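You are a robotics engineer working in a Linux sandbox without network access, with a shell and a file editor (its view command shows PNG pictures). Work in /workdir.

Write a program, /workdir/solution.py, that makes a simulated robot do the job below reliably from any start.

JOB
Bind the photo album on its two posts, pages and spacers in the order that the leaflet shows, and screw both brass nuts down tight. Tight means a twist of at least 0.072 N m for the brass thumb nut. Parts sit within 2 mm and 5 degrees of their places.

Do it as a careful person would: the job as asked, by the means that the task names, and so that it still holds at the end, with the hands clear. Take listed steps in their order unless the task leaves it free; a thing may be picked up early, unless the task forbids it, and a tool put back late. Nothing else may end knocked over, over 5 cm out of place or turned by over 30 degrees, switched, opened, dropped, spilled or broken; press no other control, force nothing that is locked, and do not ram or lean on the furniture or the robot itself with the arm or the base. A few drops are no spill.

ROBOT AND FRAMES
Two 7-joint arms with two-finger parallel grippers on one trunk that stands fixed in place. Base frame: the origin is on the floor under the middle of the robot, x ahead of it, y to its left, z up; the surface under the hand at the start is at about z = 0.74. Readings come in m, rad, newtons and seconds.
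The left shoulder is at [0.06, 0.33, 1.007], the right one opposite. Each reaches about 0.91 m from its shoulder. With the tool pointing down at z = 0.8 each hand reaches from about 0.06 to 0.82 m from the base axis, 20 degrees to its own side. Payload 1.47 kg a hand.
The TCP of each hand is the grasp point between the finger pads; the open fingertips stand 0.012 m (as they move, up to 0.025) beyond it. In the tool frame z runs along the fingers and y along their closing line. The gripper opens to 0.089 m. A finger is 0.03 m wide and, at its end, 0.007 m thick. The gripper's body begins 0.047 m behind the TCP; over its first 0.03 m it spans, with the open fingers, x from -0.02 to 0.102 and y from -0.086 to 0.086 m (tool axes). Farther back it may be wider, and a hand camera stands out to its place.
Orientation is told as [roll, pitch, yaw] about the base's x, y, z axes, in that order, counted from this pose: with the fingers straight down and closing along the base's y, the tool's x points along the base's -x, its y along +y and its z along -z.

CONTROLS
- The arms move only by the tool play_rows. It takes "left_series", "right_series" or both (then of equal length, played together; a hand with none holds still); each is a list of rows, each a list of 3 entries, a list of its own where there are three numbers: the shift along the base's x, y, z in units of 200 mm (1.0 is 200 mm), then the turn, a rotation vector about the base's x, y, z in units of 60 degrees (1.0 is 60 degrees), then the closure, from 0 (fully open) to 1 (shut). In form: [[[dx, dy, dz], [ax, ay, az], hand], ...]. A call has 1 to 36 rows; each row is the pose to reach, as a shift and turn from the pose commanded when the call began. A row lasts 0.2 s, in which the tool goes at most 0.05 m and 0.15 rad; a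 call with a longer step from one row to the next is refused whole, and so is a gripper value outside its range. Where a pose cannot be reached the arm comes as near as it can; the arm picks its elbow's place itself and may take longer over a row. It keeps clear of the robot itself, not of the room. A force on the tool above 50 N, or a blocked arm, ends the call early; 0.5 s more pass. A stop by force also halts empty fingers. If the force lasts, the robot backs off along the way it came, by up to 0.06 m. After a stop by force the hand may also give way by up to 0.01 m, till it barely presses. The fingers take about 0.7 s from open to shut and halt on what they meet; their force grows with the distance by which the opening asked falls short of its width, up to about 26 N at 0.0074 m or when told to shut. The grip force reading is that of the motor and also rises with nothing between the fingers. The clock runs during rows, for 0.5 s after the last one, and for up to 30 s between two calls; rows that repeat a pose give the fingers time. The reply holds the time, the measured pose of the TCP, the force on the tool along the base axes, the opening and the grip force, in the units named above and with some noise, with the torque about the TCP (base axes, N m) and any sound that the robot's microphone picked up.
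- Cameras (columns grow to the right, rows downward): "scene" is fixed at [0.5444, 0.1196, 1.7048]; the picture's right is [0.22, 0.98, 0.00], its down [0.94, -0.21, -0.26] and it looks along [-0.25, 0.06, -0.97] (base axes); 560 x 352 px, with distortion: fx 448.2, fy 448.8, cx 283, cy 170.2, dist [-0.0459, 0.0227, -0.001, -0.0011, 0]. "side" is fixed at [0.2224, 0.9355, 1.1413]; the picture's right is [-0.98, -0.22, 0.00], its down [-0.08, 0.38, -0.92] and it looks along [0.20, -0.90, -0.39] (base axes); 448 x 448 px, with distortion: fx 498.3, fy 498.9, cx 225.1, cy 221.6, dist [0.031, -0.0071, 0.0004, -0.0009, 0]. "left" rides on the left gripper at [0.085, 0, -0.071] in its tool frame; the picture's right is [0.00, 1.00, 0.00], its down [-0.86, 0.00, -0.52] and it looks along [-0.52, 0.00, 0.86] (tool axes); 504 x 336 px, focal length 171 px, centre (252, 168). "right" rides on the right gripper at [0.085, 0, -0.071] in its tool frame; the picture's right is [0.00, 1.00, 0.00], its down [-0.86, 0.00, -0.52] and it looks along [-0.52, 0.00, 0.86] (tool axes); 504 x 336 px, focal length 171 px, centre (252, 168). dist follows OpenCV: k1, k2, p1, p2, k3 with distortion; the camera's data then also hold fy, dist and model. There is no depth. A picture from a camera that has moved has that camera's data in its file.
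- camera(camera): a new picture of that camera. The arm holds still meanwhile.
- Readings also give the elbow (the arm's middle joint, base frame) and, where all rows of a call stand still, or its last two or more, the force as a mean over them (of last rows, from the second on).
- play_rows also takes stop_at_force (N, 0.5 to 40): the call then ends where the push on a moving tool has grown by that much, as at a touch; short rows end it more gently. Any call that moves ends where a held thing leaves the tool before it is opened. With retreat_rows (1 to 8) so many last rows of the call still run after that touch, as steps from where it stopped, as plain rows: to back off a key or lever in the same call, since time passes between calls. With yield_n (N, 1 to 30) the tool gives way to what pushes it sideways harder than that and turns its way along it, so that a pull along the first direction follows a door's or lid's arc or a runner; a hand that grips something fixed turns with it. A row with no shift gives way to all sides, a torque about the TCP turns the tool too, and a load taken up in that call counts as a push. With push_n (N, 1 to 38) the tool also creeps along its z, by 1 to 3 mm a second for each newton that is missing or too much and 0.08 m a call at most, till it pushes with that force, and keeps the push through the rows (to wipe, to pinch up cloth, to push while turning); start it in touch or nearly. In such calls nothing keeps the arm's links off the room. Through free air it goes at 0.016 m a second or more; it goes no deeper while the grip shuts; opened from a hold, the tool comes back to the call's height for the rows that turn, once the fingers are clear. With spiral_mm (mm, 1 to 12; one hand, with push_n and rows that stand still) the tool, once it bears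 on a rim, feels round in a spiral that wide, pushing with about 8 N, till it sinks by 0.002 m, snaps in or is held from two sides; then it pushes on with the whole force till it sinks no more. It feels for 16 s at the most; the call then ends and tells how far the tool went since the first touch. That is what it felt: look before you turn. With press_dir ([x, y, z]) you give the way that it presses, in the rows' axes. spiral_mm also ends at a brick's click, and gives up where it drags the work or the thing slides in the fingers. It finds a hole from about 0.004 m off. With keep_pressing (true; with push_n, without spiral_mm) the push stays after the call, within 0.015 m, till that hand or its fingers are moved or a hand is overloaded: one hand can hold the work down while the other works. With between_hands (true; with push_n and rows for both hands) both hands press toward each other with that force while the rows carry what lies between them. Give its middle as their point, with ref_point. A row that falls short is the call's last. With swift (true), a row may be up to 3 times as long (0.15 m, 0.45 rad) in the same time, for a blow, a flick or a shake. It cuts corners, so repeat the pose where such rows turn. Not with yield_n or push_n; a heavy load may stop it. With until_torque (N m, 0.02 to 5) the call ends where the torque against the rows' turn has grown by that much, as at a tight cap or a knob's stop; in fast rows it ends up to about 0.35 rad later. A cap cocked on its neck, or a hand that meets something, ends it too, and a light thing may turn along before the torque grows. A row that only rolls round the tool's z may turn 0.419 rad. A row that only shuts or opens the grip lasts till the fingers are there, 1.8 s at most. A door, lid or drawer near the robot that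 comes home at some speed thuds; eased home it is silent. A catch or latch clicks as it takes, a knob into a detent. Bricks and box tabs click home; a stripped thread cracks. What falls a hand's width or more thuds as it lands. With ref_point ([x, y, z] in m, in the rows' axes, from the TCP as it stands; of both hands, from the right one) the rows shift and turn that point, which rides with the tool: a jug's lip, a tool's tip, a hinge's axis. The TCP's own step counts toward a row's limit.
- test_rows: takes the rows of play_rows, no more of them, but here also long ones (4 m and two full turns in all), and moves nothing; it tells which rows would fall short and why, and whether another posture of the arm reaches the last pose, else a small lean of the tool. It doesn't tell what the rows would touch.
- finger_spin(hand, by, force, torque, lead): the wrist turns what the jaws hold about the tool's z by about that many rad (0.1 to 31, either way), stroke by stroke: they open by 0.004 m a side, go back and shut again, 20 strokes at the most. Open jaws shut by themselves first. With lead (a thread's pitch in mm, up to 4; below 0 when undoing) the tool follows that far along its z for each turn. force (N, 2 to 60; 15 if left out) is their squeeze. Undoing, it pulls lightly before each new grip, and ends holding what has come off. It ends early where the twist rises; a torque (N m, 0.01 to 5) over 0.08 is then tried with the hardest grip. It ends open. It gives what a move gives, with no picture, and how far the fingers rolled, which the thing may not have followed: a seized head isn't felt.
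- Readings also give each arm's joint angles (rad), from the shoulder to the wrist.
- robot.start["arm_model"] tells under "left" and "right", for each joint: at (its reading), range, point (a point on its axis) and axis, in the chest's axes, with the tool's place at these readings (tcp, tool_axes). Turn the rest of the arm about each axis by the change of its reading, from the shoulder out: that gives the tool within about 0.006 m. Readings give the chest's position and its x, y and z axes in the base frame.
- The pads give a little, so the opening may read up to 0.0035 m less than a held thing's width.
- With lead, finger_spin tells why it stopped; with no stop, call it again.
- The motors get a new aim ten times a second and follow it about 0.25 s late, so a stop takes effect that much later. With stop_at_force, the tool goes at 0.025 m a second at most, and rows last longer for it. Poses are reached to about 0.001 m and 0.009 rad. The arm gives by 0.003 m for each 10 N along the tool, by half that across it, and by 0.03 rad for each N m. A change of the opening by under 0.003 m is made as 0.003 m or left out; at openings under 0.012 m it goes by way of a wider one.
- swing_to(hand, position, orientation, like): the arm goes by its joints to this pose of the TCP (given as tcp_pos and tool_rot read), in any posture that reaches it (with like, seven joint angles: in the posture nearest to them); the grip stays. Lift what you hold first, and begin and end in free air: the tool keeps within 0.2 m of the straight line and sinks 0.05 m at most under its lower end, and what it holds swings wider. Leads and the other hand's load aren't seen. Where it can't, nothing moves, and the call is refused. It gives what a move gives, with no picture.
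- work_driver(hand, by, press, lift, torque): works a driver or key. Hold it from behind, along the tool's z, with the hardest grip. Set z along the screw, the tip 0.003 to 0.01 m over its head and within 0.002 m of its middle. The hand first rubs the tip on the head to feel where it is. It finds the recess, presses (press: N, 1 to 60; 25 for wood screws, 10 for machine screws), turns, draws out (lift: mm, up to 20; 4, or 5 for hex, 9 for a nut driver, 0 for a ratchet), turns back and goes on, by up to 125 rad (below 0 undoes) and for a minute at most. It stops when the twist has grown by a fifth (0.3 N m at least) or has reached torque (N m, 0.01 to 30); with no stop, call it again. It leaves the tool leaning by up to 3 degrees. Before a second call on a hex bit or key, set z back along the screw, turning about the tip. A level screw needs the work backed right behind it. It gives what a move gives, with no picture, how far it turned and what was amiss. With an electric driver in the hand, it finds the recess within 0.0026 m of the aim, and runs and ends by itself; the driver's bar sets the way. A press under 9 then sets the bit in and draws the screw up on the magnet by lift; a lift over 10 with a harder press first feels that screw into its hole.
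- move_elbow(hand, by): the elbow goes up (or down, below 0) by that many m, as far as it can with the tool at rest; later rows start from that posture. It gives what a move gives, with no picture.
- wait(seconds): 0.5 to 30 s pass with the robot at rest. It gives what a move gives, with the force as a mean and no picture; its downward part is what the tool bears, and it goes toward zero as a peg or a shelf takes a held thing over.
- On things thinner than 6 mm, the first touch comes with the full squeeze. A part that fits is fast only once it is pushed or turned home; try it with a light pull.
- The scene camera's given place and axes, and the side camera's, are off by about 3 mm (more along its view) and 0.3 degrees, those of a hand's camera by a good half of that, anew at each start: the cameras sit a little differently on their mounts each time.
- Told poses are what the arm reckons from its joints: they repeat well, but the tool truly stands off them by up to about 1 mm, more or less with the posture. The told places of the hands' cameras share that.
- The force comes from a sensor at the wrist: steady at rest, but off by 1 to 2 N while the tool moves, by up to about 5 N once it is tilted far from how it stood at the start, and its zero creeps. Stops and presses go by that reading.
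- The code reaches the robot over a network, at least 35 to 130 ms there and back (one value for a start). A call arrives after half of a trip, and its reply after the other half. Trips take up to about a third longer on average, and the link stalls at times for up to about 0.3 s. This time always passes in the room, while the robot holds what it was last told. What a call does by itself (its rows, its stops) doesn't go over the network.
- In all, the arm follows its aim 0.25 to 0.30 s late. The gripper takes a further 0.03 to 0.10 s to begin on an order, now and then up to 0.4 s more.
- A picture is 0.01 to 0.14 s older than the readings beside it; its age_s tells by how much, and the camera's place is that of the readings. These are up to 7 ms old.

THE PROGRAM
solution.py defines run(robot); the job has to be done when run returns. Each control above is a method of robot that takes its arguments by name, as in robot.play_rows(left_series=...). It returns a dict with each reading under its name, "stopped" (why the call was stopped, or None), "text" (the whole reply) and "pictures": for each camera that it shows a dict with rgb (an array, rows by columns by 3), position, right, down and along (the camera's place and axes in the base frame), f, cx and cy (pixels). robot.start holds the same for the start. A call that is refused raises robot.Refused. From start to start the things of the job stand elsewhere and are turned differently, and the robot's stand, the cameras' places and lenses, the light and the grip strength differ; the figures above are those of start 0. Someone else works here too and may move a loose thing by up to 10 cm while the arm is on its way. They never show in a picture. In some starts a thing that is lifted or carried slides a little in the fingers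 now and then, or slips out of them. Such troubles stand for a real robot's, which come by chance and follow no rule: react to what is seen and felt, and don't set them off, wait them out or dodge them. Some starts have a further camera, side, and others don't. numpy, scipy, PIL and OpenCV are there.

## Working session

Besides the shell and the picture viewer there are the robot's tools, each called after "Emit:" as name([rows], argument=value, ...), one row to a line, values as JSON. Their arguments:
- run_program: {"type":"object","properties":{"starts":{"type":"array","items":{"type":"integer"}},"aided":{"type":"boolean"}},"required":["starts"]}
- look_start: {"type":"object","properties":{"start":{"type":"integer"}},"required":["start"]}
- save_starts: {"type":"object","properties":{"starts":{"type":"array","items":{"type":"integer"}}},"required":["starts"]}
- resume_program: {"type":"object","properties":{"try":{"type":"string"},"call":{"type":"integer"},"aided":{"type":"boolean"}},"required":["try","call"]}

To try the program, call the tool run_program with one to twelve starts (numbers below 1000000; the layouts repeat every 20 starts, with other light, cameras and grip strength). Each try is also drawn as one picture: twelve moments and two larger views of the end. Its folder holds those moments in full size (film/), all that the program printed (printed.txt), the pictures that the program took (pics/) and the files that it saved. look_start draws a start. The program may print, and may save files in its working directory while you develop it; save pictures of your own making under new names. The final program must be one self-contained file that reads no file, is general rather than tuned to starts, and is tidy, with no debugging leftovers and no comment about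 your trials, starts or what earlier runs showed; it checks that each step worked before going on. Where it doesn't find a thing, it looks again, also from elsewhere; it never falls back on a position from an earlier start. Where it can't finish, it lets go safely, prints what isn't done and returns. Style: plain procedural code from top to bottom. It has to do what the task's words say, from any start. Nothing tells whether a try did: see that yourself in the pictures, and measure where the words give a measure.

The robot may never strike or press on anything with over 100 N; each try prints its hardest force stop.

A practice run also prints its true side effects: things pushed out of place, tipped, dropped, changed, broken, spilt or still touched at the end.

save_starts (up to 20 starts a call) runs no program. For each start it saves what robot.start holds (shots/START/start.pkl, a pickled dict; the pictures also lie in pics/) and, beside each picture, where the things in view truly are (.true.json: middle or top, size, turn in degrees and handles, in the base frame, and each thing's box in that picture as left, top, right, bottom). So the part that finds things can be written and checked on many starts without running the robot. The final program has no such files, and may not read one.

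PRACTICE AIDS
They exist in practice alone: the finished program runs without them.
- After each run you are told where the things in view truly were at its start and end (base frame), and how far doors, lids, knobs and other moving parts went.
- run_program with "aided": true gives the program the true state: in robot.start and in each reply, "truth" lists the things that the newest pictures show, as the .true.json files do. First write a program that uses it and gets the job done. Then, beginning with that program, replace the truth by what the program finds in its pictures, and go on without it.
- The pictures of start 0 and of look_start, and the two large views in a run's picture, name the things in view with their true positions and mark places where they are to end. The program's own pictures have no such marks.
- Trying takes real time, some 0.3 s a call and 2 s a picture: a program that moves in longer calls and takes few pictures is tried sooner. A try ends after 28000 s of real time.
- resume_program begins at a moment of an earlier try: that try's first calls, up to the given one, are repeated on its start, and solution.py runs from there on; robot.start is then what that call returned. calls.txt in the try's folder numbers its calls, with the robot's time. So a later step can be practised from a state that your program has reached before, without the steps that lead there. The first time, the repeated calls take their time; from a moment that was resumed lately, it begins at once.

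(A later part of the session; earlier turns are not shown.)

```bash
cd /workdir && cat src/c_see.py src/d_find.py
```

```text
# ---------------------------------------------------------------- pictures

def project(pic, points):
    offset = np.asarray(points, float) - pic["position"]
    depth = np.maximum(offset @ pic["along"], 1e-3)
    x, y = np.clip(offset @ pic["right"] / depth, -4, 4), np.clip(offset @ pic["down"] / depth, -4, 4)
    if "dist" in pic:
        k1, k2, p1, p2, k3 = pic["dist"]
        r = x * x + y * y
        gain = 1 + k1 * r + k2 * r ** 2 + k3 * r ** 3
        x, y = x * gain + 2 * p1 * x * y + p2 * (r + 2 * x * x), y * gain + p1 * (r + 2 * y * y) + 2 * p2 * x * y
    return np.stack([pic["f"] * x + pic["cx"] - 0.5, pic.get("fy", pic["f"]) * y + pic["cy"] - 0.5], -1)


def sample(image, pixels, method=cv2.INTER_LINEAR):
    """An image's values at a two-dimensional array of pixel places; zero outside it."""
    pixels = np.float32(pixels)
    return cv2.remap(image, pixels[..., 0], pixels[..., 1], method)


def grid(centre, half, z, cell):
    """A level grid of points about a centre; rows run along y and columns along x."""
    x, y = (centre[k] + np.arange(-half[k], half[k], cell) for k in (0, 1))
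    return np.stack(np.broadcast_arrays(x[None, :], y[:, None], z), -1)


def free_view(pic, pose, gap):
    """A mask of the pixels of a hand's picture that its own gripper does not hide."""
    mask = np.ones(pic["rgb"].shape[:2], np.float32)
    mask[292:] = 0
    tip, inner = finger_length(gap), gap / 2
    for side in (1, -1):
        for near, far in (((inner - 0.3, inner + 9, tip), (inner - 0.3, inner + 15, tip - 36)),
                          ((inner - 2, inner + 22, tip - 28), (20, 75, -45))):
            corners = [(x, side * y, z) for *ys, z in (near, far) for y in ys for x in (-16, 17)]
            cv2.fillConvexPoly(mask, cv2.convexHull(np.int32(np.round(project(pic, place_of(pose, corners))))), 0)
    return cv2.erode(mask, np.ones((3, 3)))


def white_balance(pic):
    """Gains that give the table, the commonest pale surface in the work area, its grey-green."""
    colours = sample(pic["image"], project(pic, grid((0.48, 0.1), (0.16, 0.6), TABLE, 5 * MM))).reshape(-1, 3)
    pale = (colours.min(1) > 45) & (colours.max(1) < 245) & (np.ptp(colours, axis=1) < 0.3 * colours.max(1))
    colours = colours[pale]
    if len(colours) < 100:
        return np.ones(3)
    greenness = colours[:, 1] / colours[:, 0]
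    table = np.median(colours[greenness > np.median(greenness)], 0)
    return table.mean() / table * [0.985, 1.06, 0.955]


def prepare(camera, reply):
    """A reply's picture with its camera's place corrected, a mask of the free view, and hue and saturation."""
    pic = dict(reply["pictures"][camera], camera=camera, like={})
    pic["image"] = np.float32(pic["rgb"])
    pic["free"] = np.ones(pic["rgb"].shape[:2], np.float32)
    if camera in HANDS:
        pic["tool"] = measured(camera)
        pic["position"] = pic["position"] + pic["tool"][:3, :3] @ state["mount"].get(camera, np.zeros(3))
        pic["free"] = free_view(pic, pic["tool"], opening(camera))
    if camera not in state["balance"]:
        state["balance"][camera] = white_balance(pic)
    balanced = cv2.GaussianBlur(pic["image"], (0, 0), 0.6) * np.float32(state["balance"][camera] / 255)
    pic["hsv"] = cv2.cvtColor(balanced, cv2.COLOR_RGB2HSV)
    return pic


def look(camera):
    return prepare(camera, command("camera", camera=camera))


def likeness(pic, colour):
    """For each pixel, from 0 to 1, how well it matches one of the COLOURS."""
    if colour not in pic["like"]:
        hue, saturation, value = np.moveaxis(pic["hsv"], 2, 0)
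        middle, spread, low, high = COLOURS[colour]
        terms = (2 - np.abs((hue - middle + 180) % 360 - 180) / spread * 1.5, (saturation - low) / 0.08 + 0.5,
                 (high - saturation) / 0.08 + 0.5, (value - 0.04) / 0.05)
        overexposed = np.clip((value - 0.86) / 0.06, 0, 1) * (saturation < high) * (colour == "cream")
        pic["like"][colour] = np.float32(np.maximum(np.prod(np.clip(terms, 0, 1), 0), overexposed))
    return pic["like"][colour]


# ---------------------------------------------------------------- finding things roughly: templates

def template(part):
    """Patches (colour, x range, y range, weight) in a part's frame; a perfect match scores about 1."""
    plate, colour = PLATE[kind_of(part)], colour_of(part)
    (tail, head), half = plate["x"], plate["half"]
    if part in PAGES:
        tail = -22
    patches = [(colour, tail + 1, head - 1, 1 - half, half - 1, 0.7 if part in PAGES else 1.0),
               (colour, head + 1.5, head + 6, -half, half, -0.25),
               (colour, tail, head, half + 1.5, half + 6, -0.25), (colour, tail, head, -half - 6, -half - 1.5, -0.25)]
    if part in PAGES:
        return patches + [(colour, -114, -106, TAB[part] - 5, TAB[part] + 5, 0.2), ("plain", -99, -27, -22, 22, -0.25),
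                          ("plain", -26, -22.5, -25, 25, 0.15), ("plain", -100, -26, 23, 26, 0.05),
                          ("plain", -100, -26, -26, -23, 0.05)]
    patches.append((colour, tail - 6, tail - 1.5, -half, half, -0.25))
    if part == "cover":
        patches += [("pink", -50, -38, -7, 7, 0.2), ("teal", -84, -72, -19, 19, -0.4)]
    if part == "back":
        patches += [("pink", -60, -34, -7, 7, -0.6), ("plain", -84, -10, -19, 19, -1.0)]
    return patches


def match(pic, patches, points, yaws):
    """The best score, and its yaw, of a template laid at each point of a grid."""
    cell = (points[0, 1, 0] - points[0, 0, 0]) / MM
    pixels = project(pic, points)
    free = sample(pic["free"], pixels)
    size = int(np.hypot(np.abs([p[1:3] for p in patches]).max(), np.abs([p[3:5] for p in patches]).max()) / cell) + 1
    steps = np.arange(-size, size + 1) * cell
    layers = {name: sample(likeness(pic, name), pixels) * free for name in {p[0] for p in patches}}
    scores = np.zeros((len(yaws),) + free.shape, np.float32)
    for score, yaw in zip(scores, yaws):
        x = steps[None, :] * np.cos(yaw) + steps[:, None] * np.sin(yaw)
        y = steps[:, None] * np.cos(yaw) - steps[None, :] * np.sin(yaw)
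        for name, values in layers.items():
            kernel = np.zeros(x.shape, np.float32)
            for _, x0, x1, y0, y1, weight in (p for p in patches if p[0] == name):
                inside = (np.clip(np.minimum(x - x0, x1 - x) / cell + 0.5, 0, 1)
                          * np.clip(np.minimum(y - y0, y1 - y) / cell + 0.5, 0, 1))
                kernel += weight * inside / inside.sum()
            score += cv2.filter2D(values, -1, kernel, borderType=cv2.BORDER_CONSTANT)
    return scores.max(0), np.asarray(yaws)[scores.argmax(0)]


def search(pic, part, z, centre=(0.48, 0.1), half=(0.3, 0.56), cell=2.5 * MM, yaws=None):
    """The likeliest poses of a part that lies at height z, each with its score, the best first."""
    if yaws is None:
        yaws = np.radians(np.arange(-90, 90, 7.5) if part in ("spacer", "back") else np.arange(-180, 180, 7.5))
    points = grid(centre, half, z + PLATE[kind_of(part)]["thick"] * MM, cell)
    score, yaw = match(pic, template(part), points, yaws)
    found = []
    while len(found) < 5 and score.max() > 0.35:
        best = np.unravel_index(score.argmax(), score.shape)
        found.append((float(score[best]), flat([*points[best][:2], z], yaw[best])))
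        score[np.linalg.norm(points - points[best], axis=2) < 0.022] = 0
    return found


# ---------------------------------------------------------------- finding things exactly: edges

def line(a, b, outward, count):
    """Edge samples along a line: rows of point (mm), direction and outward direction."""
    a, b = np.array(a, float), np.array(b, float)
    points = a + (b - a) * (np.arange(count)[:, None] + 0.5) / count
    return np.hstack([points, np.tile(np.r_[(b - a) / np.linalg.norm(b - a), outward], (count, 1))])


def arc(centre, radius, angles):
    outward = np.stack([np.cos(angles), np.sin(angles), 0 * angles], 1)
    return np.hstack([centre + radius * outward, np.cross(UP, outward), outward])


def plate_edges(part, eye):
    """The outline of a part's plain plate as seen from eye (mm, in its frame)."""
    plate = PLATE[kind_of(part)]
    (tail, head), half, top = plate["x"], plate["half"], plate["thick"]
    z = -plate["under"] if eye[0] > head else top
    edges = [line((head, 4 - half, z), (head, half - 4, z), (1, 0, 0), 20)]
    if part in PAGES:
        tail = -23
    else:
        z = 0 if eye[0] < tail else top
        edges.append(line((tail, 4 - half, z), (tail, half - 4, z), (-1, 0, 0), 16))
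    for side in (1, -1):
        z = 0 if side * eye[1] > half else top
        edges.append(line((tail + 3, side * half, z), (head - 3, side * half, z), (0, side, 0), 8 + (head - tail) // 6))
    return np.vstack(edges)


def hole_edges(part):
    top = PLATE[kind_of(part)]["thick"]
    return np.vstack([arc((0, side * POST_Y, top), HOLE_RADIUS, np.arange(12) * PI / 6) for side in (1, -1)])


def post_edges(eye, bottom, side):
    """The outline of a post, from a height (mm) up to its tip."""
    centre = np.array([0, side * POST_Y, 0])
    facing = np.arctan2(eye[1] - centre[1], eye[0] - centre[0])
    edges = [arc(centre + (POST_TOP - 1) * UP, POST_RADIUS, facing + PI + np.linspace(-1.1, 1.1, 5))]
    for outward in (np.array([-np.sin(facing), np.cos(facing), 0]) * way for way in (1, -1)):
        foot = centre + POST_RADIUS * outward
        edges.append(line(foot + bottom * UP, foot + (POST_TOP - 1) * UP, outward, 8))
    return np.vstack(edges)


def nut_edges(eye, face=False):
    """A nut's outline as seen from eye (mm), with the whole rim of the end in view if face is set.

    Its frame lies at its middle, with z towards its closed, narrower end.
    """
    half, angles = NUT_HEIGHT / 2, np.arange(24) * PI / 12
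    slope = (NUT_RADIUS - NUT_TOP_RADIUS) / NUT_HEIGHT
    limit = (NUT_RADIUS + NUT_TOP_RADIUS) / 2 - slope * eye[2]
    facing = np.cos(angles) * eye[0] + np.sin(angles) * eye[1] > limit
    edges = []
    for end, radius in ((1, NUT_TOP_RADIUS), (-1, NUT_RADIUS)):
        in_view = end * eye[2] > half
        edges.append(arc(end * half * UP, radius, angles[(facing != in_view) | (face and in_view)]))
        edges[-1][:, 8] = end
        angle = np.arctan2(eye[1], eye[0]) + end * np.arccos(np.clip(limit / np.hypot(*eye[:2]), -1, 1))
        outward = np.array([np.cos(angle), np.sin(angle), 0])
        edges.append(line(NUT_RADIUS * outward - half * UP, NUT_TOP_RADIUS * outward + half * UP, outward, 5))
    return np.vstack(edges)


def find_edges(pic, pose, edges, span, colour):
    """Search span pixels across each edge: for where a colour ends, or without one for the sharpest change.

    Returns the pixel found, the edge's normal in the picture, and whether it is in view and was found.
    """
    pixels = project(pic, place_of(pose, edges[:, :3]))
    along = project(pic, place_of(pose, edges[:, :3] + 0.1 * edges[:, 3:6])) - pixels
    normal = along[:, ::-1] * [1, -1] / (np.linalg.norm(along, axis=1, keepdims=True) + 1e-9)
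    outward = project(pic, place_of(pose, edges[:, :3] + 0.1 * edges[:, 6:9])) - pixels
    normal *= np.where((normal * outward).sum(1) < 0, -1, 1)[:, None]
    steps = np.arange(-span - 2, span + 2.01, 0.25)
    path = pixels[:, None] + normal[:, None] * steps[None, :, None]
    if colour:
        slope = -gaussian_filter1d(sample(likeness(pic, colour), path), 4, axis=1, order=1, mode="nearest") * 30
    else:
        slope = gaussian_filter1d(sample(pic["image"], path, cv2.INTER_CUBIC), 2.5, axis=1, order=1, mode="nearest")
        slope = np.linalg.norm(slope, axis=2)
    peak = (slope * (1 - 0.3 * (steps / span) ** 2))[:, 8:-8].argmax(1) + 8
    before, top, after = (slope[np.arange(len(peak)), peak + k] for k in (-1, 0, 1))
    offset = steps[peak] + 0.25 * np.clip((before - after) / (2 * (before - 2 * top + after) - 1e-9), -2, 2)
    seen = sample(pic["free"], path[:, [len(steps) // 2 - 6, len(steps) // 2 + 6]]).min(1) > 0.99
    return pixels + normal * offset[:, None], normal, seen, seen & (top > 1.0) & (peak > 8) & (peak < len(steps) - 9)


def fit(pics, pose, edges_from, spread, spans, colour=None):
    """Move a pose till the edges that edges_from(eye) lists lie on those in the pictures.

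    spread tells how far it may be off: x, y, z in mm and three turns in degrees, in its own frame.
    Returns the pose and the share of the edges in view that agree with it.
    """
    def moved(change):
        return pose @ frame(change[:3] * MM, rotation(np.radians(change[3:])))

    def misses(change):
        return np.concatenate([((project(pic, place_of(moved(change), edges[:, :3])) - pixel) * normal).sum(1)[found]
                               for pic, edges, (pixel, normal, _, found) in views])

    change, prior = np.zeros(6), 1 / np.square(np.maximum(spread, 1e-3))
    for span in spans:
        views = []
        for pic in pics:
            edges = edges_from(place_of(np.linalg.inv(moved(change)), pic["position"] / MM) / MM)
            views.append((pic, edges, find_edges(pic, moved(change), edges, span, colour)))
        for _ in range(3):
            miss = misses(change)
            jacobian = np.stack([(misses(change + 0.01 * axis) - miss) / 0.01 for axis in np.eye(6)], 1)
            weighted = jacobian.T / (1 + (miss / (0.25 * span)) ** 2)
            change -= np.linalg.solve(weighted @ jacobian + np.diag(prior), weighted @ miss + prior * change)
    seen = sum(view[2][2].sum() for view in views)
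    return moved(change), (np.abs(misses(change)) < 0.9).sum() / max(seen, 0.5 * sum(len(view[1]) for view in views))


def calibrate(hand, pic):
    """Find how the camera sits on its mount from where it sees the open fingers."""
    edges = np.vstack([edge for side in (1, -1) for edge in (
        line((14.6, side * 52.3, 9.5), (14.6, side * 52.3, -3), (0, side, 0), 10),
        line((10.6, side * 44.8, 11.05), (-11.8, side * 44.8, 11.05), (0, -side, 0), 14),
        line((-14.8, side * 44.8, 8), (-14.8, side * 44.8, -17), (0, -side, 0), 12),
        line((14.6, side * 47.3, 11.05), (14.6, side * 51.3, 11.05), (0, 0, 1), 3))])
    nominal = frame(pic["position"], pic["tool"][:3, :3]) @ frame([-0.085, 0, 0.071])
    whole = dict(pic, free=np.ones_like(pic["free"]))
    fingers, share = fit([whole], nominal, lambda eye: edges, (3, 3, 3, 0, 0, 0), (7, 5, 3, 2, 1.5, 1.5))
    if share > 0.75:
        state["mount"][hand] = -(np.linalg.inv(nominal) @ fingers)[:3, 3]
    return share > 0.75


def hide(pic, pose, xs, half, zs):
    """A picture in which what a box covers (mm, in a pose's frame) no longer counts as in view."""
    corners = [(x, y, z) for x in xs for y in (-half, half) for z in zs]
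    mask = np.ones_like(pic["free"])
    cv2.fillConvexPoly(mask, cv2.convexHull(np.int32(np.round(project(pic, place_of(pose, corners))))), 0)
    return dict(pic, free=pic["free"] * cv2.erode(mask, np.ones((5, 5))))


def part_edges(part, eye):
    if part == "back":
        return np.vstack([plate_edges(part, eye), post_edges(eye, 12, 1), post_edges(eye, 12, -1)])
    return np.vstack([plate_edges(part, eye), hole_edges(part)])


def fit_plate(pics, part, pose, spread):
    """A flat part's exact pose from a rough one, and how well the pictures agree."""
    pose, rough = fit(pics, pose, lambda eye: plate_edges(part, eye), spread, (8, 5, 3), colour_of(part))
    fits = [fit(pics, pose @ frame([shift * MM, 0, 0]), lambda eye: part_edges(part, eye), np.minimum(spread, 2),
                (2.5, 1.5, 1.5)) for shift in (0, -1.5, 1.5)]
    pose, share = max(fits, key=lambda result: result[1])
    return pose, min(share, rough + 0.3)


def fit_held(pic, part, hold, spread):
    """A held part's pose in the tool's frame, and how well the picture agrees. The pads centre and square it."""
    squared = frame([hold[0, 3], 0, hold[2, 3]], rotation([0, np.arcsin(hold[2, 0]) * -1, 0]) @ np.diag([1.0, -1.0, -1.0]))
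    fits = [fit([pic], pic["tool"] @ squared @ frame([0, 0, drop * MM], rotation([roll, 0, 0])),
                lambda eye: part_edges(part, eye), (spread, 0.2, 1.5 + spread, 3, 2, 0.3), (4, 2.5, 1.5, 1.5))
            for drop, roll in ((0, 0), (0, 0.07), (0, -0.07), (-2.5, 0), (2.5, 0))]
    pose, share = max(fits, key=lambda result: result[1])
    return np.linalg.inv(pic["tool"]) @ pose, share


def stack_height(parts):
    """The height (mm) of the album with these parts on its back."""
    return sum(PLATE[kind_of(part)]["thick"] + PLATE[kind_of(part)]["under"] for part in ["back", *parts])


def nut_seat(side):
    """The middle (mm, in the album's frame) of a nut that is screwed down."""
    return np.array([0, side * POST_Y, stack_height(ORDER) + NUT_HEIGHT / 2])


def album_edges(eye):
    """The back's end, and each post or the nut on it."""
    edges = [line((13, -26, 0), (13, 26, 0), (1, 0, 0), 24)]
    for side in (1, -1):
        if side in state["capped"]:
            edges.append(nut_edges(eye - nut_seat(side), True) + np.r_[nut_seat(side), np.zeros(6)])
        else:
            edges.append(post_edges(eye, stack_height(state["stack"]) + 1, side))
    return np.vstack(edges)


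def fit_album(pics, pose):
    """The album's exact pose from a close guess, and how well the pictures agree."""
    start = flat([pose[0, 3], pose[1, 3], TABLE], yaw_of(pose))
    return max((fit(pics, start @ frame([shift * MM, 0, 0]), album_edges, (2, 2, 0.5, 0, 0, 3), (4, 2.5, 1.5, 1.5))
                for shift in (0, -1.5, 1.5)), key=lambda result: result[1])


# ---------------------------------------------------------------- looking for the flat parts

def over(pose, x, z=TRAVEL):
    """The tool above a point x mm along a part, closing across it, with its camera on the spine's side."""
    return tool([*place_of(pose, (x, 0, 0))[:2], z], yaw_of(pose) + PI)


def reversed_pose(part, pose):
    return pose @ flat([sum(PLATE[kind_of(part)]["x"]) * MM, 0, 0], PI)


def shows_posts(pic, pose):
    """From 0 to 1, how much brass there is where an album at this pose has the tops of its posts."""
    points = [[(0, side * POST_Y, z) for z in np.linspace(POST_TOP - 6, POST_TOP, 4)] for side in (1, -1)]
    pixels = project(pic, place_of(flat([*pose[:2, 3], TABLE], yaw_of(pose)), points))
    return sample(cv2.dilate(likeness(pic, "brass"), np.ones((3, 3))), pixels).mean()


def survey(shift=0.0):
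    """Pictures of the whole work place, from both hands and from above."""
    for hand, y in (("left", 0.32), ("right", -0.12)):
        rise(hand)
        state["gap"][hand] = FULL_GAP
        swing(hand, tool([0.44 + shift, y, TABLE + 0.24], PI, 0.3))
        set_gap(hand, FULL_GAP)
    state["survey"] = [look(hand) for hand in HANDS] + [look("scene")]


def find_board(pic):
    """The pose of the board below a hand's survey picture, or None."""
    x, y = BOARD_HALF
    patches = [patch for side in (1, -1) for near, far, weight in ((-9, -1, 0.25), (2, 12, -0.25)) for patch in (
        ("cream", *sorted((side * (x + near), side * (x + far))), -y, y, weight),
        ("cream", -x, x, *sorted((side * (y + near), side * (y + far))), weight))]
    points = grid(pic["tool"][:2, 3], (0.4, 0.36), BOARD, 4 * MM)
    score, yaw = match(pic, patches, points, np.radians(np.arange(-30, 31, 2)))
    score[np.abs(points[..., 1] - pic["tool"][1, 3]) > 0.2] = 0
    best = np.unravel_index(score.argmax(), score.shape)
    edges = np.vstack([edge for side in (1, -1) for edge in (
        line((side * x, -y, 0), (side * x, y, 0), (side, 0, 0), 30),
        line((-x, side * y, 0), (x, side * y, 0), (0, side, 0), 30))])
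    pose, share = fit([pic], flat(points[best], yaw[best]), lambda eye: edges, (5, 5, 0, 0, 0, 3), (4, 2.5, 1.5))
    return pose if share > 0.6 and score[best] > 0.15 else None


def merged(hits, distance):
    """Hits (score, place, ...) from several pictures, each thing once, the best first; agreement adds to the score."""
    kept = []
    for hit in sorted(hits, key=lambda hit: -hit[0]):
        twins = [entry for entry in kept if apart(entry[1], hit[1]) < distance]
        if twins:
            twins[0][0] += 0.3 * hit[0]
        else:
            kept.append(list(hit))
    return sorted(kept, key=lambda entry: -entry[0])


def find_boards():
    """The poses of the pages' board and of the cover's board."""
    for shift in (0.0, -0.06, 0.06):
        survey(shift)
        boards = [find_board(pic) for pic in state["survey"][:2]]
        if all(board is not None for board in boards):
            return boards
    raise Failed("the two boards were not found")


def candidates(part, z):
    """Rough poses of a part in the survey's pictures, the likeliest first."""
    hits = [(score - 0.15 * (pic["camera"] == "scene"), pose[:3, 3], pose)
            for pic in state["survey"] for score, pose in search(pic, part, z)]
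    return [pose for score, _, pose in merged(hits, 0.016) if score > 0.45]


def is_bound(pose):
    return bool(state["stack"]) and apart(pose[:3, 3], state["album"][:3, 3]) < 0.008


def centre_on(hand, part, rough, bound=False):
    """Bring the camera over the holes or posts of a part that is near a rough pose.

    Returns the picture and the part's pose in it, or None if no such part is in view.
    """
    for _ in range(4):
        travel(hand, over(rough, -60, TRAVEL + 0.015))
        pic = look(hand)
        hits = search(pic, part, rough[2, 3], rough[:3, 3], (0.13, 0.13), 2 * MM)
        hits = [(score - 2 * apart(pose[:3, 3], rough[:3, 3]), pose) for score, hit in hits if score > 0.5
                for pose in ([hit, reversed_pose(part, hit)] if part in ("spacer", "back") else [hit])
                if bound or not (part == "spacer" and is_bound(pose))]
        if not hits:
            return None
        if part == "back":
            pose = max(hits, key=lambda hit: hit[0] + shows_posts(pic, hit[1]))[1]
        else:
            pose = max(hits, key=lambda hit: hit[0] + 0.02 * np.cos(yaw_of(hit[1]) - yaw_of(rough)))[1]
        if apart(pose[:3, 3], rough[:3, 3]) < 0.015 and abs(wrap(yaw_of(pose) - yaw_of(rough))) < 0.25:
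            return pic, pose
        rough = pose
    return None


def find_part(hand, part, rough):
    """The exact pose of a loose part, from two close pictures; None if it is not near the rough pose."""
    found = centre_on(hand, part, rough)
    if not found:
        return None
    above, pose = found
    pose, _ = fit_plate([above], part, pose, (4, 4, 0, 0, 0, 5))
    move(hand, over(pose, -25, TRAVEL - 0.005))
    pics, eye = [above, look(hand)], above["position"]
    starts = [frame(eye + (pose[:3, 3] - eye) * (z - eye[2]) / (pose[2, 3] - eye[2]), pose[:3, :3])
              for z in ((TABLE,) if part == "back" else (RIBS, BOARD, TABLE))]
    pose, share = max((fit_plate(pics, part, start, (3, 3, 2, 1, 1, 4)) for start in starts), key=lambda result: result[1])
    return pose if share > 0.6 else None


def locate(part):
    """Find a loose part exactly. Returns the hand that is over it, and its pose."""
    for shift in (None, 0.0, -0.08, 0.05):
        if shift is not None:
            survey(shift)
        places = [state["lost"].pop(part)] if part in state["lost"] else []
        places += [pose for pose in candidates(part, TABLE if part == "back" else RIBS)
                   if not any(apart(pose[:3, 3], gone[:3, 3]) < 0.015 for gone in state["taken"] if shift is None)
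                   and not (part == "spacer" and is_bound(pose))]
        for rough in places[:3]:
            if part == "spacer" and np.cos(yaw_of(rough)) < 0:
                rough = reversed_pose(part, rough)
            hand = nearer_hand(rough[:3, 3], state["place"][:3, 3])
            pose = find_part(hand, part, rough)
            if pose is not None:
                return hand, pose
    raise Failed("it was not found")
```

```bash
cd /workdir && cat src/e_stack.py src/h_run.py
```

```text
# ---------------------------------------------------------------- stacking

def binding_place():
    """Where to bind the album: aslant, with its tail beside the pages' board, which keeps it from turning with the nuts."""
    board = state["boards"][0]
    for slant in np.radians([20, 25, 30, 35, 40]):
        corner = rotation(-slant * UP) @ [-107, 30, 0]
        place = place_of(board, np.array([15 - BOARD_HALF[0], -BOARD_HALF[1] - 4, 0]) - corner)
        if reach("right", place) < 0.68:
            break
    return flat([*place[:2], TABLE], yaw_of(board) - slant)


def move_album(hand):
    """Take the album by its two posts, and set it down at the binding place."""
    edges = [side * (POST_Y + (NUT_RADIUS if side in state["capped"] else POST_RADIUS)) for side in (1, -1)]
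    width, middle = edges[0] - edges[1], frame([0, np.mean(edges) * MM, 0])
    z = TABLE + (max(stack_height(state["stack"]) + 1.5, 15) + finger_length(width)) * MM
    grasp(hand, over(state["album"] @ middle, 0, z), width + 0.5, 12)
    carry(hand, over(state["place"] @ middle, 0, z + 0.006), z + 0.026)
    lower(hand, z - 0.002, 1.5)
    let_go(hand)
    state["album"] = state["place"]


def top_of(parts):
    """The uppermost of the album's parts, and its pose on the album."""
    part = (["back"] + parts)[-1]
    return part, state["album"] @ frame([0, 0, (stack_height(parts) - PLATE[kind_of(part)]["thick"]) * MM])


def look_at_album(hand):
    pics = []
    for x in (-10, -55):
        travel(hand, over(state["album"], x, TRAVEL + 0.005))
        pics.append(look(hand))
    return pics


def measure_album(hand):
    """Measure the album again, after it may have shifted a little. Tells whether it is there."""
    pics = look_at_album(hand)
    part, pose = top_of(state["stack"])
    pose, _ = fit(pics, pose, lambda eye: plate_edges(part, eye), (4, 4, 0, 0, 0, 6), (12, 8, 5, 3), colour_of(part))
    album, share = fit_album(pics, pose)
    if share > 0.55:
        state["album"] = album
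    return share > 0.55


def find_album(hand):
    """Look for the album around its last place, by the uppermost part that is longer than a spacer."""
    part, pose = top_of(state["stack"][:-1] if state["stack"][-1:] == ["spacer"] else state["stack"])
    found = centre_on(hand, part, pose)
    if found:
        state["album"] = flat([*found[1][:2, 3], TABLE], yaw_of(found[1]))
    return bool(found) and measure_album(hand)


def is_in_place():
    """Whether the album lies near enough to the binding place for the board to stop its tail."""
    offset = np.linalg.inv(state["place"]) @ state["album"]
    return np.linalg.norm(offset[:2, 3]) < 0.012 and abs(yaw_of(offset)) < 0.12


def place_album():
    """See to it that the album lies at the binding place."""
    for _ in range(5):
        if "album" in state:
            hand = nearer_hand(state["album"][:3, 3])
            if not (measure_album(hand) or find_album(hand)):
                if state["stack"]:
                    raise Failed("the album was not found again")
                del state["album"]
        if "album" not in state:
            hand, state["album"] = locate("back")
        if is_in_place():
            return
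        try:
            move_album(hand)
        except Failed:
            state["album"] = flat([*measured(hand)[:2, 3], TABLE], yaw_of(measured(hand)) + PI)
            put_down(hand)
    raise Failed("the album's back could not be put in place")


def put_down(hand):
    """Lower whatever a hand holds onto what lies below it, and take the hand away."""
    if is_holding(hand):
        lower(hand, TABLE + finger_length(opening(hand)) * MM, 2.5)
    let_go(hand)


def pick_part(hand, part, pose):
    """Take a flat part by its edges. Returns its pose in the tool's frame."""
    grip = PLATE[kind_of(part)]["grip"]
    underside = place_of(pose, (grip, 0, 0))[2]
    floor = BOARD if underside > BOARD - 2.5 * MM else TABLE
    tips = max(underside - 3.5 * MM, floor + 0.6 * MM)
    grasp(hand, over(pose, grip, tips + finger_length(56) * MM), 56, floor=tips < floor + 2 * MM)
    hold, _ = fit_held(look(hand), part, np.linalg.inv(measured(hand)) @ pose, 0.5)
    return hold


def sight_posts(pic):
    album, share = fit_album([pic], state["album"])
    if share < 0.5:
        raise Failed("the album is not where it was")
    state["album"] = album


def thread_on(hand, part, hold):
    """Carry a held part to the album, lower its holes over the posts and let it go.

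    A hole can catch on a post's tip, or on the shoulder below its thread; it is then tried a little to the side.
    """
    plate = PLATE[kind_of(part)]
    seat, height, centre = stack_height(state["stack"]), POST_TOP, np.zeros(2)

    def holding_at(x, y, z):
        return state["album"] @ frame(np.array([x, y, z + plate["under"]]) * MM) @ np.linalg.inv(hold)

    for attempt, probe in enumerate(np.array(PROBES * 2)):
        on_tips = height > POST_TOP - 4
        if on_tips and attempt % 3 == 0:
            view = holding_at(-40, 0, POST_TOP + 9)
            carry(hand, view, view[2, 3])
            pic = look(hand)
            hold, _ = fit_held(pic, part, hold, 0.5 + min(attempt, 6) / 3)
            sight_posts(hide(pic, pic["tool"] @ hold, plate["x"], plate["half"], (-plate["under"], plate["thick"])))
        centre = probe if on_tips else centre
        aim = centre if on_tips else 0.7 * centre + 0.6 * probe
        move(hand, holding_at(*aim, POST_TOP + 4 if on_tips else height + 2.5), step=12)
        lower(hand, holding_at(0, 0, seat + 3)[2, 3], 1.3)
        height = (measured(hand)[2, 3] - holding_at(0, 0, 0)[2, 3]) / MM
        note("probe", part, aim, ((np.linalg.inv(state["album"]) @ measured(hand) @ hold)[:2, 3] / MM).round(1), round(height, 1), "ok" if height < seat + 6.5 else "tip" if height > POST_TOP - 4 else "shoulder")
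        if height < seat + 6.5:
            let_go(hand)
            return
        rise(hand, holding_at(0, 0, height + (5 if height > POST_TOP - 4 else 2.5))[2, 3], step=3)
    raise Failed("the holes did not go over the posts")


def is_seated(hand, part):
    """Whether a part lies flat on the stack with the posts through its holes."""
    _, seat = top_of(state["stack"] + [part])
    pics = look_at_album(hand)
    pose, share = fit(pics, seat, lambda eye: plate_edges(part, eye), (1, 1, 3, 2, 2, 3), (5, 3, 2), colour_of(part))
    offset = np.linalg.inv(seat) @ pose
    note('seated', part, _show(offset), share, [t['foot_top_z'] for T, t in true_poses(part) if apart(T[:3, 3], seat[:3, 3]) < 0.01], seat[2, 3])
    return share > 0.4 and np.linalg.norm(offset[:2, 3]) < 3 * MM and abs(offset[2, 3]) < 5 * MM and abs(yaw_of(offset)) < 0.07


def return_part(hand, part, taken):
    """After a failed step, put a part that is still held back where it was taken, or note where it fell."""
    if is_holding(hand):
        carry(hand, at_height(taken, taken[2, 3] + 0.008), TRAVEL - 0.01)
    at = measured(hand)
    state["lost"][part] = flat([*place_of(at, (-PLATE[kind_of(part)]["grip"], 0, 0))[:2], BOARD], yaw_of(at) + PI)
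    put_down(hand)


def add_part(part):
    for _ in range(5):
        hand, pose = locate(part)
        taken = None
        try:
            hold = pick_part(hand, part, pose)
            taken = state["aim"][hand]
            state["taken"].append(pose)
            thread_on(hand, part, hold)
        except Failed as trouble:
            print("The %s: %s." % (part, trouble))
            return_part(hand, part, state["aim"][hand] if taken is None else taken)
            if taken is None:
                continue
        if is_seated(hand, part):
            state["lost"].pop(part, None)
            state["stack"].append(part)
            return
        place_album()
    raise Failed("it could not be threaded on the posts")


# ---------------------------------------------------------------- the job

def start_up(robot):
    start = robot.start
    state.clear()
    state.update(robot=robot, now=start, model=start["arm_model"], gap={hand: FULL_GAP for hand in HANDS},
                 mount={}, balance={}, stack=[], capped=[], lost={}, taken=[], nuts=[])
    state["aim"] = {hand: measured(hand) for hand in HANDS}
    for hand in HANDS:
        calibrate(hand, prepare(hand, start))


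def set_out():
    state["boards"] = find_boards()
    state["place"] = binding_place()
    place_album()


def clear_hands():
    for hand in HANDS:
        try:
            if is_holding(hand) or state["aim"][hand][2, 3] < TRAVEL - 0.02:
                put_down(hand)
            park(hand)
        except Failed as trouble:
            print("The %s hand could not be taken clear: %s." % (hand, trouble))


def run(robot):
    start_up(robot)
    steps = [("lay out the album's back", set_out, ())]
    steps += [("thread on the " + part + " page" * (part in PAGES), add_part, (part,)) for part in ORDER]
    steps += [("screw on the %s nut" % name, add_nut, (side,)) for name, side in (("first", 1), ("second", -1))]
    steps += [("tighten the %s nut" % name, tighten, (side,)) for name, side in (("first", 1), ("second", -1))]
    try:
        while steps:
            steps[0][1](*steps[0][2])
            steps.pop(0)
        print("The album is bound and both nuts are tight.")
    except Failed as trouble:
        print("Could not %s: %s." % (steps[0][0], trouble))
        print("Not done: " + "; ".join(step[0] for step in steps) + ".")
    clear_hands()
```

```bash
cd /workdir && cat src/f_nutsee.py src/g_nuts.py
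```

```text
# ---------------------------------------------------------------- looking for the nuts

def nut_spots(pic, centre=(0.48, 0.1), half=(0.3, 0.56)):
    """Places, each with its score, where a picture shows a lone patch of brass of a loose nut's size."""
    patches = [("brass", -5, 5, -5, 5, 1.0)] + [patch for near, far in ((-24, -17), (17, 24)) for patch in (
        ("brass", near, far, -17, 17, -0.5), ("brass", -17, 17, near, far, -0.5))]
    points = grid(centre, half, BOARD + 2 * MM, 1.5 * MM)
    score, _ = match(hide(pic, state["album"], (-9, 9), 27, (28, 50)), patches, points, [0])
    score = cv2.GaussianBlur(score, (0, 0), 1.5)
    found = []
    while len(found) < 5 and score.max() > 0.35:
        best = np.unravel_index(score.argmax(), score.shape)
        found.append((float(score[best]), points[best]))
        score[np.linalg.norm(points - points[best], axis=2) < 0.014] = 0
    return found


def is_lying(nut):
    return abs(nut[2, 2]) < 0.7


def turned_over(nut):
    return nut @ np.diag([1.0, -1.0, -1.0, 1.0])


def lying_nut(position, heading):
    """The pose of a nut on its side, with its closed end towards a heading."""
    return frame(position, rotation(heading * UP) @ rotation([0, PI / 2, 0]))


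def nut_view(position, yaw):
    """The tool's pose from which its camera looks down at a nut aslant, with the pads' line across the view."""
    return tool([*(position[:2] + 0.005 * np.array([np.cos(yaw), np.sin(yaw)])), max(position[2] - 0.007, BOARD) + 0.06], yaw)


def hole_depth(pic, nut):
    """How dark the middle of a nut's -z end is against its rim: over 0.3 for a hole, near 0 for a closed end."""
    rings = [arc((0, 0, -NUT_HEIGHT / 2), radius, np.arange(16) * PI / 8)[:, :3] for radius in (1.2, 4.6)]
    middle, rim = sample(pic["hsv"][..., 2], project(pic, place_of(nut, rings)))
    return 1 - middle.mean() / max(np.percentile(rim, 35), 0.01)


def fit_nut(pics, spot):
    """The pose of a nut, either way round, near a spot in the first picture, and how well the pictures agree."""
    eye, fits = pics[0]["position"], []
    for floor in (TABLE, BOARD, RIBS, TABLE + stack_height(state["stack"]) * MM):
        centre = eye + (spot - eye) * (floor + NUT_MIDDLE * MM - eye[2]) / (spot[2] - eye[2])
        for start in [frame(centre), turned_over(frame(centre))] + [lying_nut(centre, k * PI / 3) for k in range(6)]:
            spread = (0, 3, 3, 20, 0, 0) if is_lying(start) else (3, 3, 0, 0, 0, 0)
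            pose, _ = fit(pics, start, nut_edges, spread, (5, 3), "brass")
            pose, share = fit(pics, pose, lambda eye: nut_edges(eye, True), spread, (2.5, 2, 1.5))
            fits.append((pose, share - 0.03 * is_lying(start)))
    return max(fits, key=lambda result: result[1])


def open_end_down(hand, nut, pics):
    """A nut's pose with -z at the end that has the hole; None if a lying one shows a hole at neither end."""
    if not is_lying(nut):
        upright = frame(nut[:3, 3])
        return turned_over(upright) if max(hole_depth(pic, turned_over(upright)) for pic in pics) > 0.2 else upright
    ends = []
    for pose in (nut, turned_over(nut)):
        views = [nut_view(nut[:3, 3], np.arctan2(pose[1, 2], pose[0, 2]) + aside) for aside in (0, 0.3, -0.3)]
        move(hand, next(view for view in views if abs(wrist_angle(hand, view)) < 2.9))
        ends.append((hole_depth(look(hand), pose), pose))
    depth, pose = max(ends, key=lambda end: end[0])
    return pose if depth > 0.12 else None


def examine_nut(hand, spot):
    """Look from several sides at a loose nut near a spot. Returns its pose and the pictures, or None."""
    for _ in range(4):
        travel(hand, nut_view(spot, PI))
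        pics = [look(hand)]
        hits = nut_spots(pics[0], spot, (0.13, 0.13))
        if not hits:
            return None
        rough, spot = spot, max(hits, key=lambda hit: hit[0] - 3 * apart(hit[1], spot))[1]
        if apart(spot, rough) > 0.015:
            continue
        for yaw in (PI - 1.3, PI + 1.3):
            move(hand, nut_view(spot, yaw))
            pics.append(look(hand))
        nut, share = fit_nut(pics, spot)
        nut = open_end_down(hand, nut, pics) if share > 0.5 else None
        if nut is not None:
            return nut, pics
    return None


def loose_nuts():
    """The places at which the survey's pictures show loose nuts, the likeliest first."""
    far = max(board[0, 3] for board in state["boards"]) + 0.16
    hits = [hit for pic in state["survey"] for hit in nut_spots(pic) if hit[1][0] < far]
    return [spot for score, spot in merged(hits, 0.016) if score > 0.5]


def locate_nut():
    """Find a loose nut exactly. Returns the hand that is over it, its pose and the close pictures of it."""
    for shift in (None, 0.0, -0.08, 0.05):
        if shift is not None:
            survey(shift)
            state["nuts"] = loose_nuts()
        while state["nuts"]:
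            spot = state["nuts"].pop(0)
            hand = "right" if 0.2 < reach("right", spot) < 0.69 else "left"
            found = examine_nut(hand, spot)
            if found:
                nut, pics = found
                state["nuts"] = [nut[:3, 3]] + [other for other in state["nuts"] if apart(other, nut[:3, 3]) > 0.015]
                return hand, nut, pics
    raise Failed("no loose nut was found")


# ---------------------------------------------------------------- picking up the nuts

def covers(pose, xs, half, points):
    """Which points lie over a rectangle (mm) in a pose's frame."""
    local = place_of(np.linalg.inv(pose), points / MM) / MM
    return (xs[0] < local[..., 0]) & (local[..., 0] < xs[1]) & (np.abs(local[..., 1]) < half)


def clutter(pics, goal, floor):
    """The share of the fingertips' footprint at a tool pose in which something rises above the floor."""
    tips = [[(x, side * y, 0) for x in range(-16, 17, 2)] for y in range(10, 23, 3) for side in (1, -1)]
    points = place_of(at_height(goal, floor + 8 * MM), tips)
    blocked = np.min([sample(pic["hsv"][..., 1], project(pic, points)) for pic in pics], 0) > 0.33
    if floor < BOARD - 4 * MM:
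        for board in state["boards"]:
            blocked |= covers(board, (-BOARD_HALF[0], BOARD_HALF[0]), BOARD_HALF[1], points)
    return blocked.mean() + 3 * covers(state["album"], (-120, 20), 37, points).mean() * (floor < RIBS + 4 * MM)


def nut_grips(nut):
    """Ways to take a nut: its cost, the tool's yaw, the nut's place along the tool's x (mm) and its width (mm).

    A nut that is to be tipped is held at the fingers' edge, which then goes down first; a lying one with its
    hole to that side. The costlier ways only serve to get it out of a tight place.
    """
    yaws = PI + np.arange(-12, 12) * PI / 12
    if is_lying(nut):
        yaw = np.arctan2(nut[1, 2], nut[0, 2]) + PI
        return ([(0, yaw + aside, -9, 14.5) for aside in (0, 0.12, -0.12)]
                + [(0.05, yaw + turn * PI / 2, x, NUT_HEIGHT) for turn in (1, -1) for x in (0, 8, -8)]
                + [(0.05, yaw + turn, x, 14.5) for turn in (0, PI) for x in (0, 8, -8)])
    best = 0 if nut[2, 2] > 0 else -8
    return [(0.05 * (x != best) + 0.004 * abs(yaw - PI), yaw, x, 14.5) for yaw in yaws for x in (0, 8, -8)]


def pick_nut(hand, nut, pics):
    """Take a nut where the fingers have room. Returns its pose in the tool's frame."""
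    floor = nut[2, 3] - NUT_MIDDLE * MM
    ways = []
    for cost, yaw, x, width in nut_grips(nut):
        goal = tool([*nut[:2, 3], floor + (finger_length(width) + 2.5) * MM], yaw) @ frame([-x * MM, 0, 0])
        ways.append((cost + clutter(pics, goal, floor) + 9 * (abs(wrist_angle(hand, goal)) > 2.95), goal, width))
    _, goal, width = min(ways, key=lambda way: way[0])
    grasp(hand, goal, width, 9, spare=8)
    state["nuts"].pop(0)
    return np.linalg.inv(measured(hand)) @ nut


def set_nut_down(hand, tilt):
    """Put the held nut on a free part of the cover's board, with the tool leaning by tilt so that it tips over."""
    spots = [place_of(state["boards"][1], (-85, y, 0)) for y in (20, -20, 60, -60)]
    goals = [tool([*spot[:2], BOARD + 0.028], NUT_TIP_YAW if tilt else PI, tilt) for spot in spots]
    goal = max(goals, key=lambda goal: min(margin(hand, goal), 0.2)
               + 10 * min([apart(goal[:3, 3], other) for other in state["nuts"]] + [0.07]))
    high = at_height(goal, TABLE + 0.135)
    rise(hand, high[2, 3], step=10)
    make_room(hand, goal[:3, 3])
    swing(hand, high)
    move(hand, at_height(goal, goal[2, 3] + 0.014), step=15)
    if not lower(hand, goal[2, 3] - 0.008, 1.5, 2):
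        raise Failed("the nut did not touch the board")
    move(hand, at_height(goal, measured(hand)[2, 3] + 1.5 * MM))
    set_gap(hand, opening(hand) + 4)
    set_gap(hand, 32)
    spot = place_of(measured(hand), (-8 * bool(tilt), 0, 19))
    state["nuts"].insert(0, spot)
    rise(hand, high[2, 3], step=10)
    swing(hand, tool([*spot[:2], high[2, 3]], PI))


def release_nut(hand):
    """After a failed step, put a nut that is still held on the board, or note where it fell."""
    if is_holding(hand):
        set_nut_down(hand, 0)
    else:
        state["nuts"].insert(0, np.array([*measured(hand)[:2, 3], BOARD]))
        let_go(hand)
        rise(hand, TABLE + 0.135)
        swing(hand, tool(state["aim"][hand][:3, 3], PI))


def fetch_nut():
    """Take a loose nut into the right hand, upright and well centred. Returns its pose in the tool's frame."""
    for _ in range(9):
        hand, nut, pics = locate_nut()
        try:
            hold = pick_nut(hand, nut, pics)
            x, _, z = hold[:3, 3] / MM
            if hand == "right" and hold[2, 2] < -0.9 and abs(x) < 3 and z < finger_length(14.5) - 1:
                return hold
            can_tip = hand == "right" and x < -5 and (hold[2, 2] > 0.9 or hold[0, 2] > 0.9)
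            set_nut_down(hand, NUT_TIP * can_tip)
        except Failed as trouble:
            print("A nut: %s." % trouble)
            release_nut(hand)
    raise Failed("a nut could not be taken upright")


# ---------------------------------------------------------------- screwing

def fit_held_nut(pic, hold):
    """An upright nut's pose in the tool's frame, where only its place along the pads is in doubt."""
    whole = dict(pic, free=np.ones_like(pic["free"]))
    pose, share = fit([whole], pic["tool"] @ hold, nut_edges, (3, 0, 0, 0, 0, 0), (6, 4, 2.5), "brass")
    seen = np.linalg.inv(pic["tool"]) @ pose
    note("heldnut", _show(hold), _show(seen), share)
    return seen if abs(seen[0, 3] - hold[0, 3]) > 1.3 * MM else hold


def put_on_post(hold, side):
    """Carry the held nut to a post and lower it till its thread rests on the post's.

    It is first touched down on the cover, which tells how far it stands out of the fingers.
    """
    def holding_at(x, y, z):
        axes = over(state["album"], 0)[:3, :3]
        return frame(place_of(state["album"], (x, y, z + NUT_HEIGHT / 2)) - axes @ hold[:3, 3], axes)

    cover = stack_height(ORDER)
    hold = frame([hold[0, 3], 0, hold[2, 3]], np.diag([1.0, -1.0, -1.0]))
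    for attempt, (x, y) in enumerate(PROBES):
        if attempt % 6 == 0:
            view = holding_at(-32, 0, POST_TOP + 9)
            carry("right", holding_at(-32, 0, cover + 8), view[2, 3])
            if not lower("right", holding_at(0, 0, cover - 5)[2, 3], 1.2):
                raise Failed("the album is not where it was")
            hold[2, 3] += measured("right")[2, 3] - holding_at(0, 0, cover)[2, 3]
        if attempt % 3 == 0:
            view = holding_at(-32, 0, POST_TOP + 9)
            carry("right", view, view[2, 3])
            pic = look("right")
            hold = fit_held_nut(pic, hold)
            sight_posts(pic)
        above = holding_at(x, side * POST_Y + y, POST_TOP + 4)
        move("right", above, step=12)
        lower("right", above[2, 3] - 0.011, 1.2)
        depth = (above[2, 3] - measured("right")[2, 3]) / MM - 4
        note("probe nut", (x, y), round(depth, 1))
        if 2 < depth < 5.5:
            return
        rise("right", above[2, 3], step=3)
    raise Failed("the nut did not go over the post")


def spin(by, torque):
    """Turn the nut between the right fingers. Returns how far they rolled, and whether the twist was reached."""
    reply = command("finger_spin", hand="right", by=by, force=15, lead=THREAD_PITCH, torque=torque)
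    state["aim"]["right"], state["gap"]["right"] = measured("right"), opening("right")
    return abs(reply.get("fingers rolled", 0)), "torque asked" in (reply["stopped"] or "")


def run_down():
    """Turn the nut that rests on a post till it comes home, or till it should have."""
    turned, home = 0, False
    for _ in range(6):
        rolled, home = spin(min(18, max(40 - turned, 2.5)), 0.1)
        turned += rolled
        if home or turned > 44:
            break
    note("run_down", turned, home)
    let_go("right")


def is_capped(side):
    """Whether a nut sits on a post, right down on the cover."""
    state["capped"].append(side)
    if measure_album("right"):
        seat = state["album"] @ frame(nut_seat(side) * MM)
        nut, share = fit(look_at_album("right"), seat, lambda eye: nut_edges(eye, True), (1, 1, 3, 0, 0, 0), (4, 2.5, 1.5))
        note("capped", _show(np.linalg.inv(seat) @ nut), share)
        if share > 0.5 and np.linalg.norm(nut[:3, 3] - seat[:3, 3]) < 2.5 * MM:
            return True
    state["capped"].remove(side)
    return False


def add_nut(side):
    for _ in range(4):
        hold = fetch_nut()
        try:
            put_on_post(hold, side)
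            run_down()
        except Failed as trouble:
            print("A nut: %s." % trouble)
            release_nut("right")
        if is_capped(side):
            return
        place_album()
    raise Failed("it could not be screwed on")


def tighten(side):
    """Take a nut anew, squarely, and twist it till the wrist feels a twist well above the one asked."""
    for torque in (0.125, 0.115, 0.105, 0.095, 0.095):
        place_album()
        goal = over(state["album"] @ frame(nut_seat(side) * MM), 0,
                    TABLE + (stack_height(ORDER) + 2.5 + finger_length(14.5)) * MM)
        travel("right", at_height(goal, TRAVEL))
        grasp("right", goal, 14.5, 9)
        rolled, tight = spin(2.5, torque)
        let_go("right")
        if tight and rolled < 1.2:
            return
    raise Failed("it did not come tight")
```

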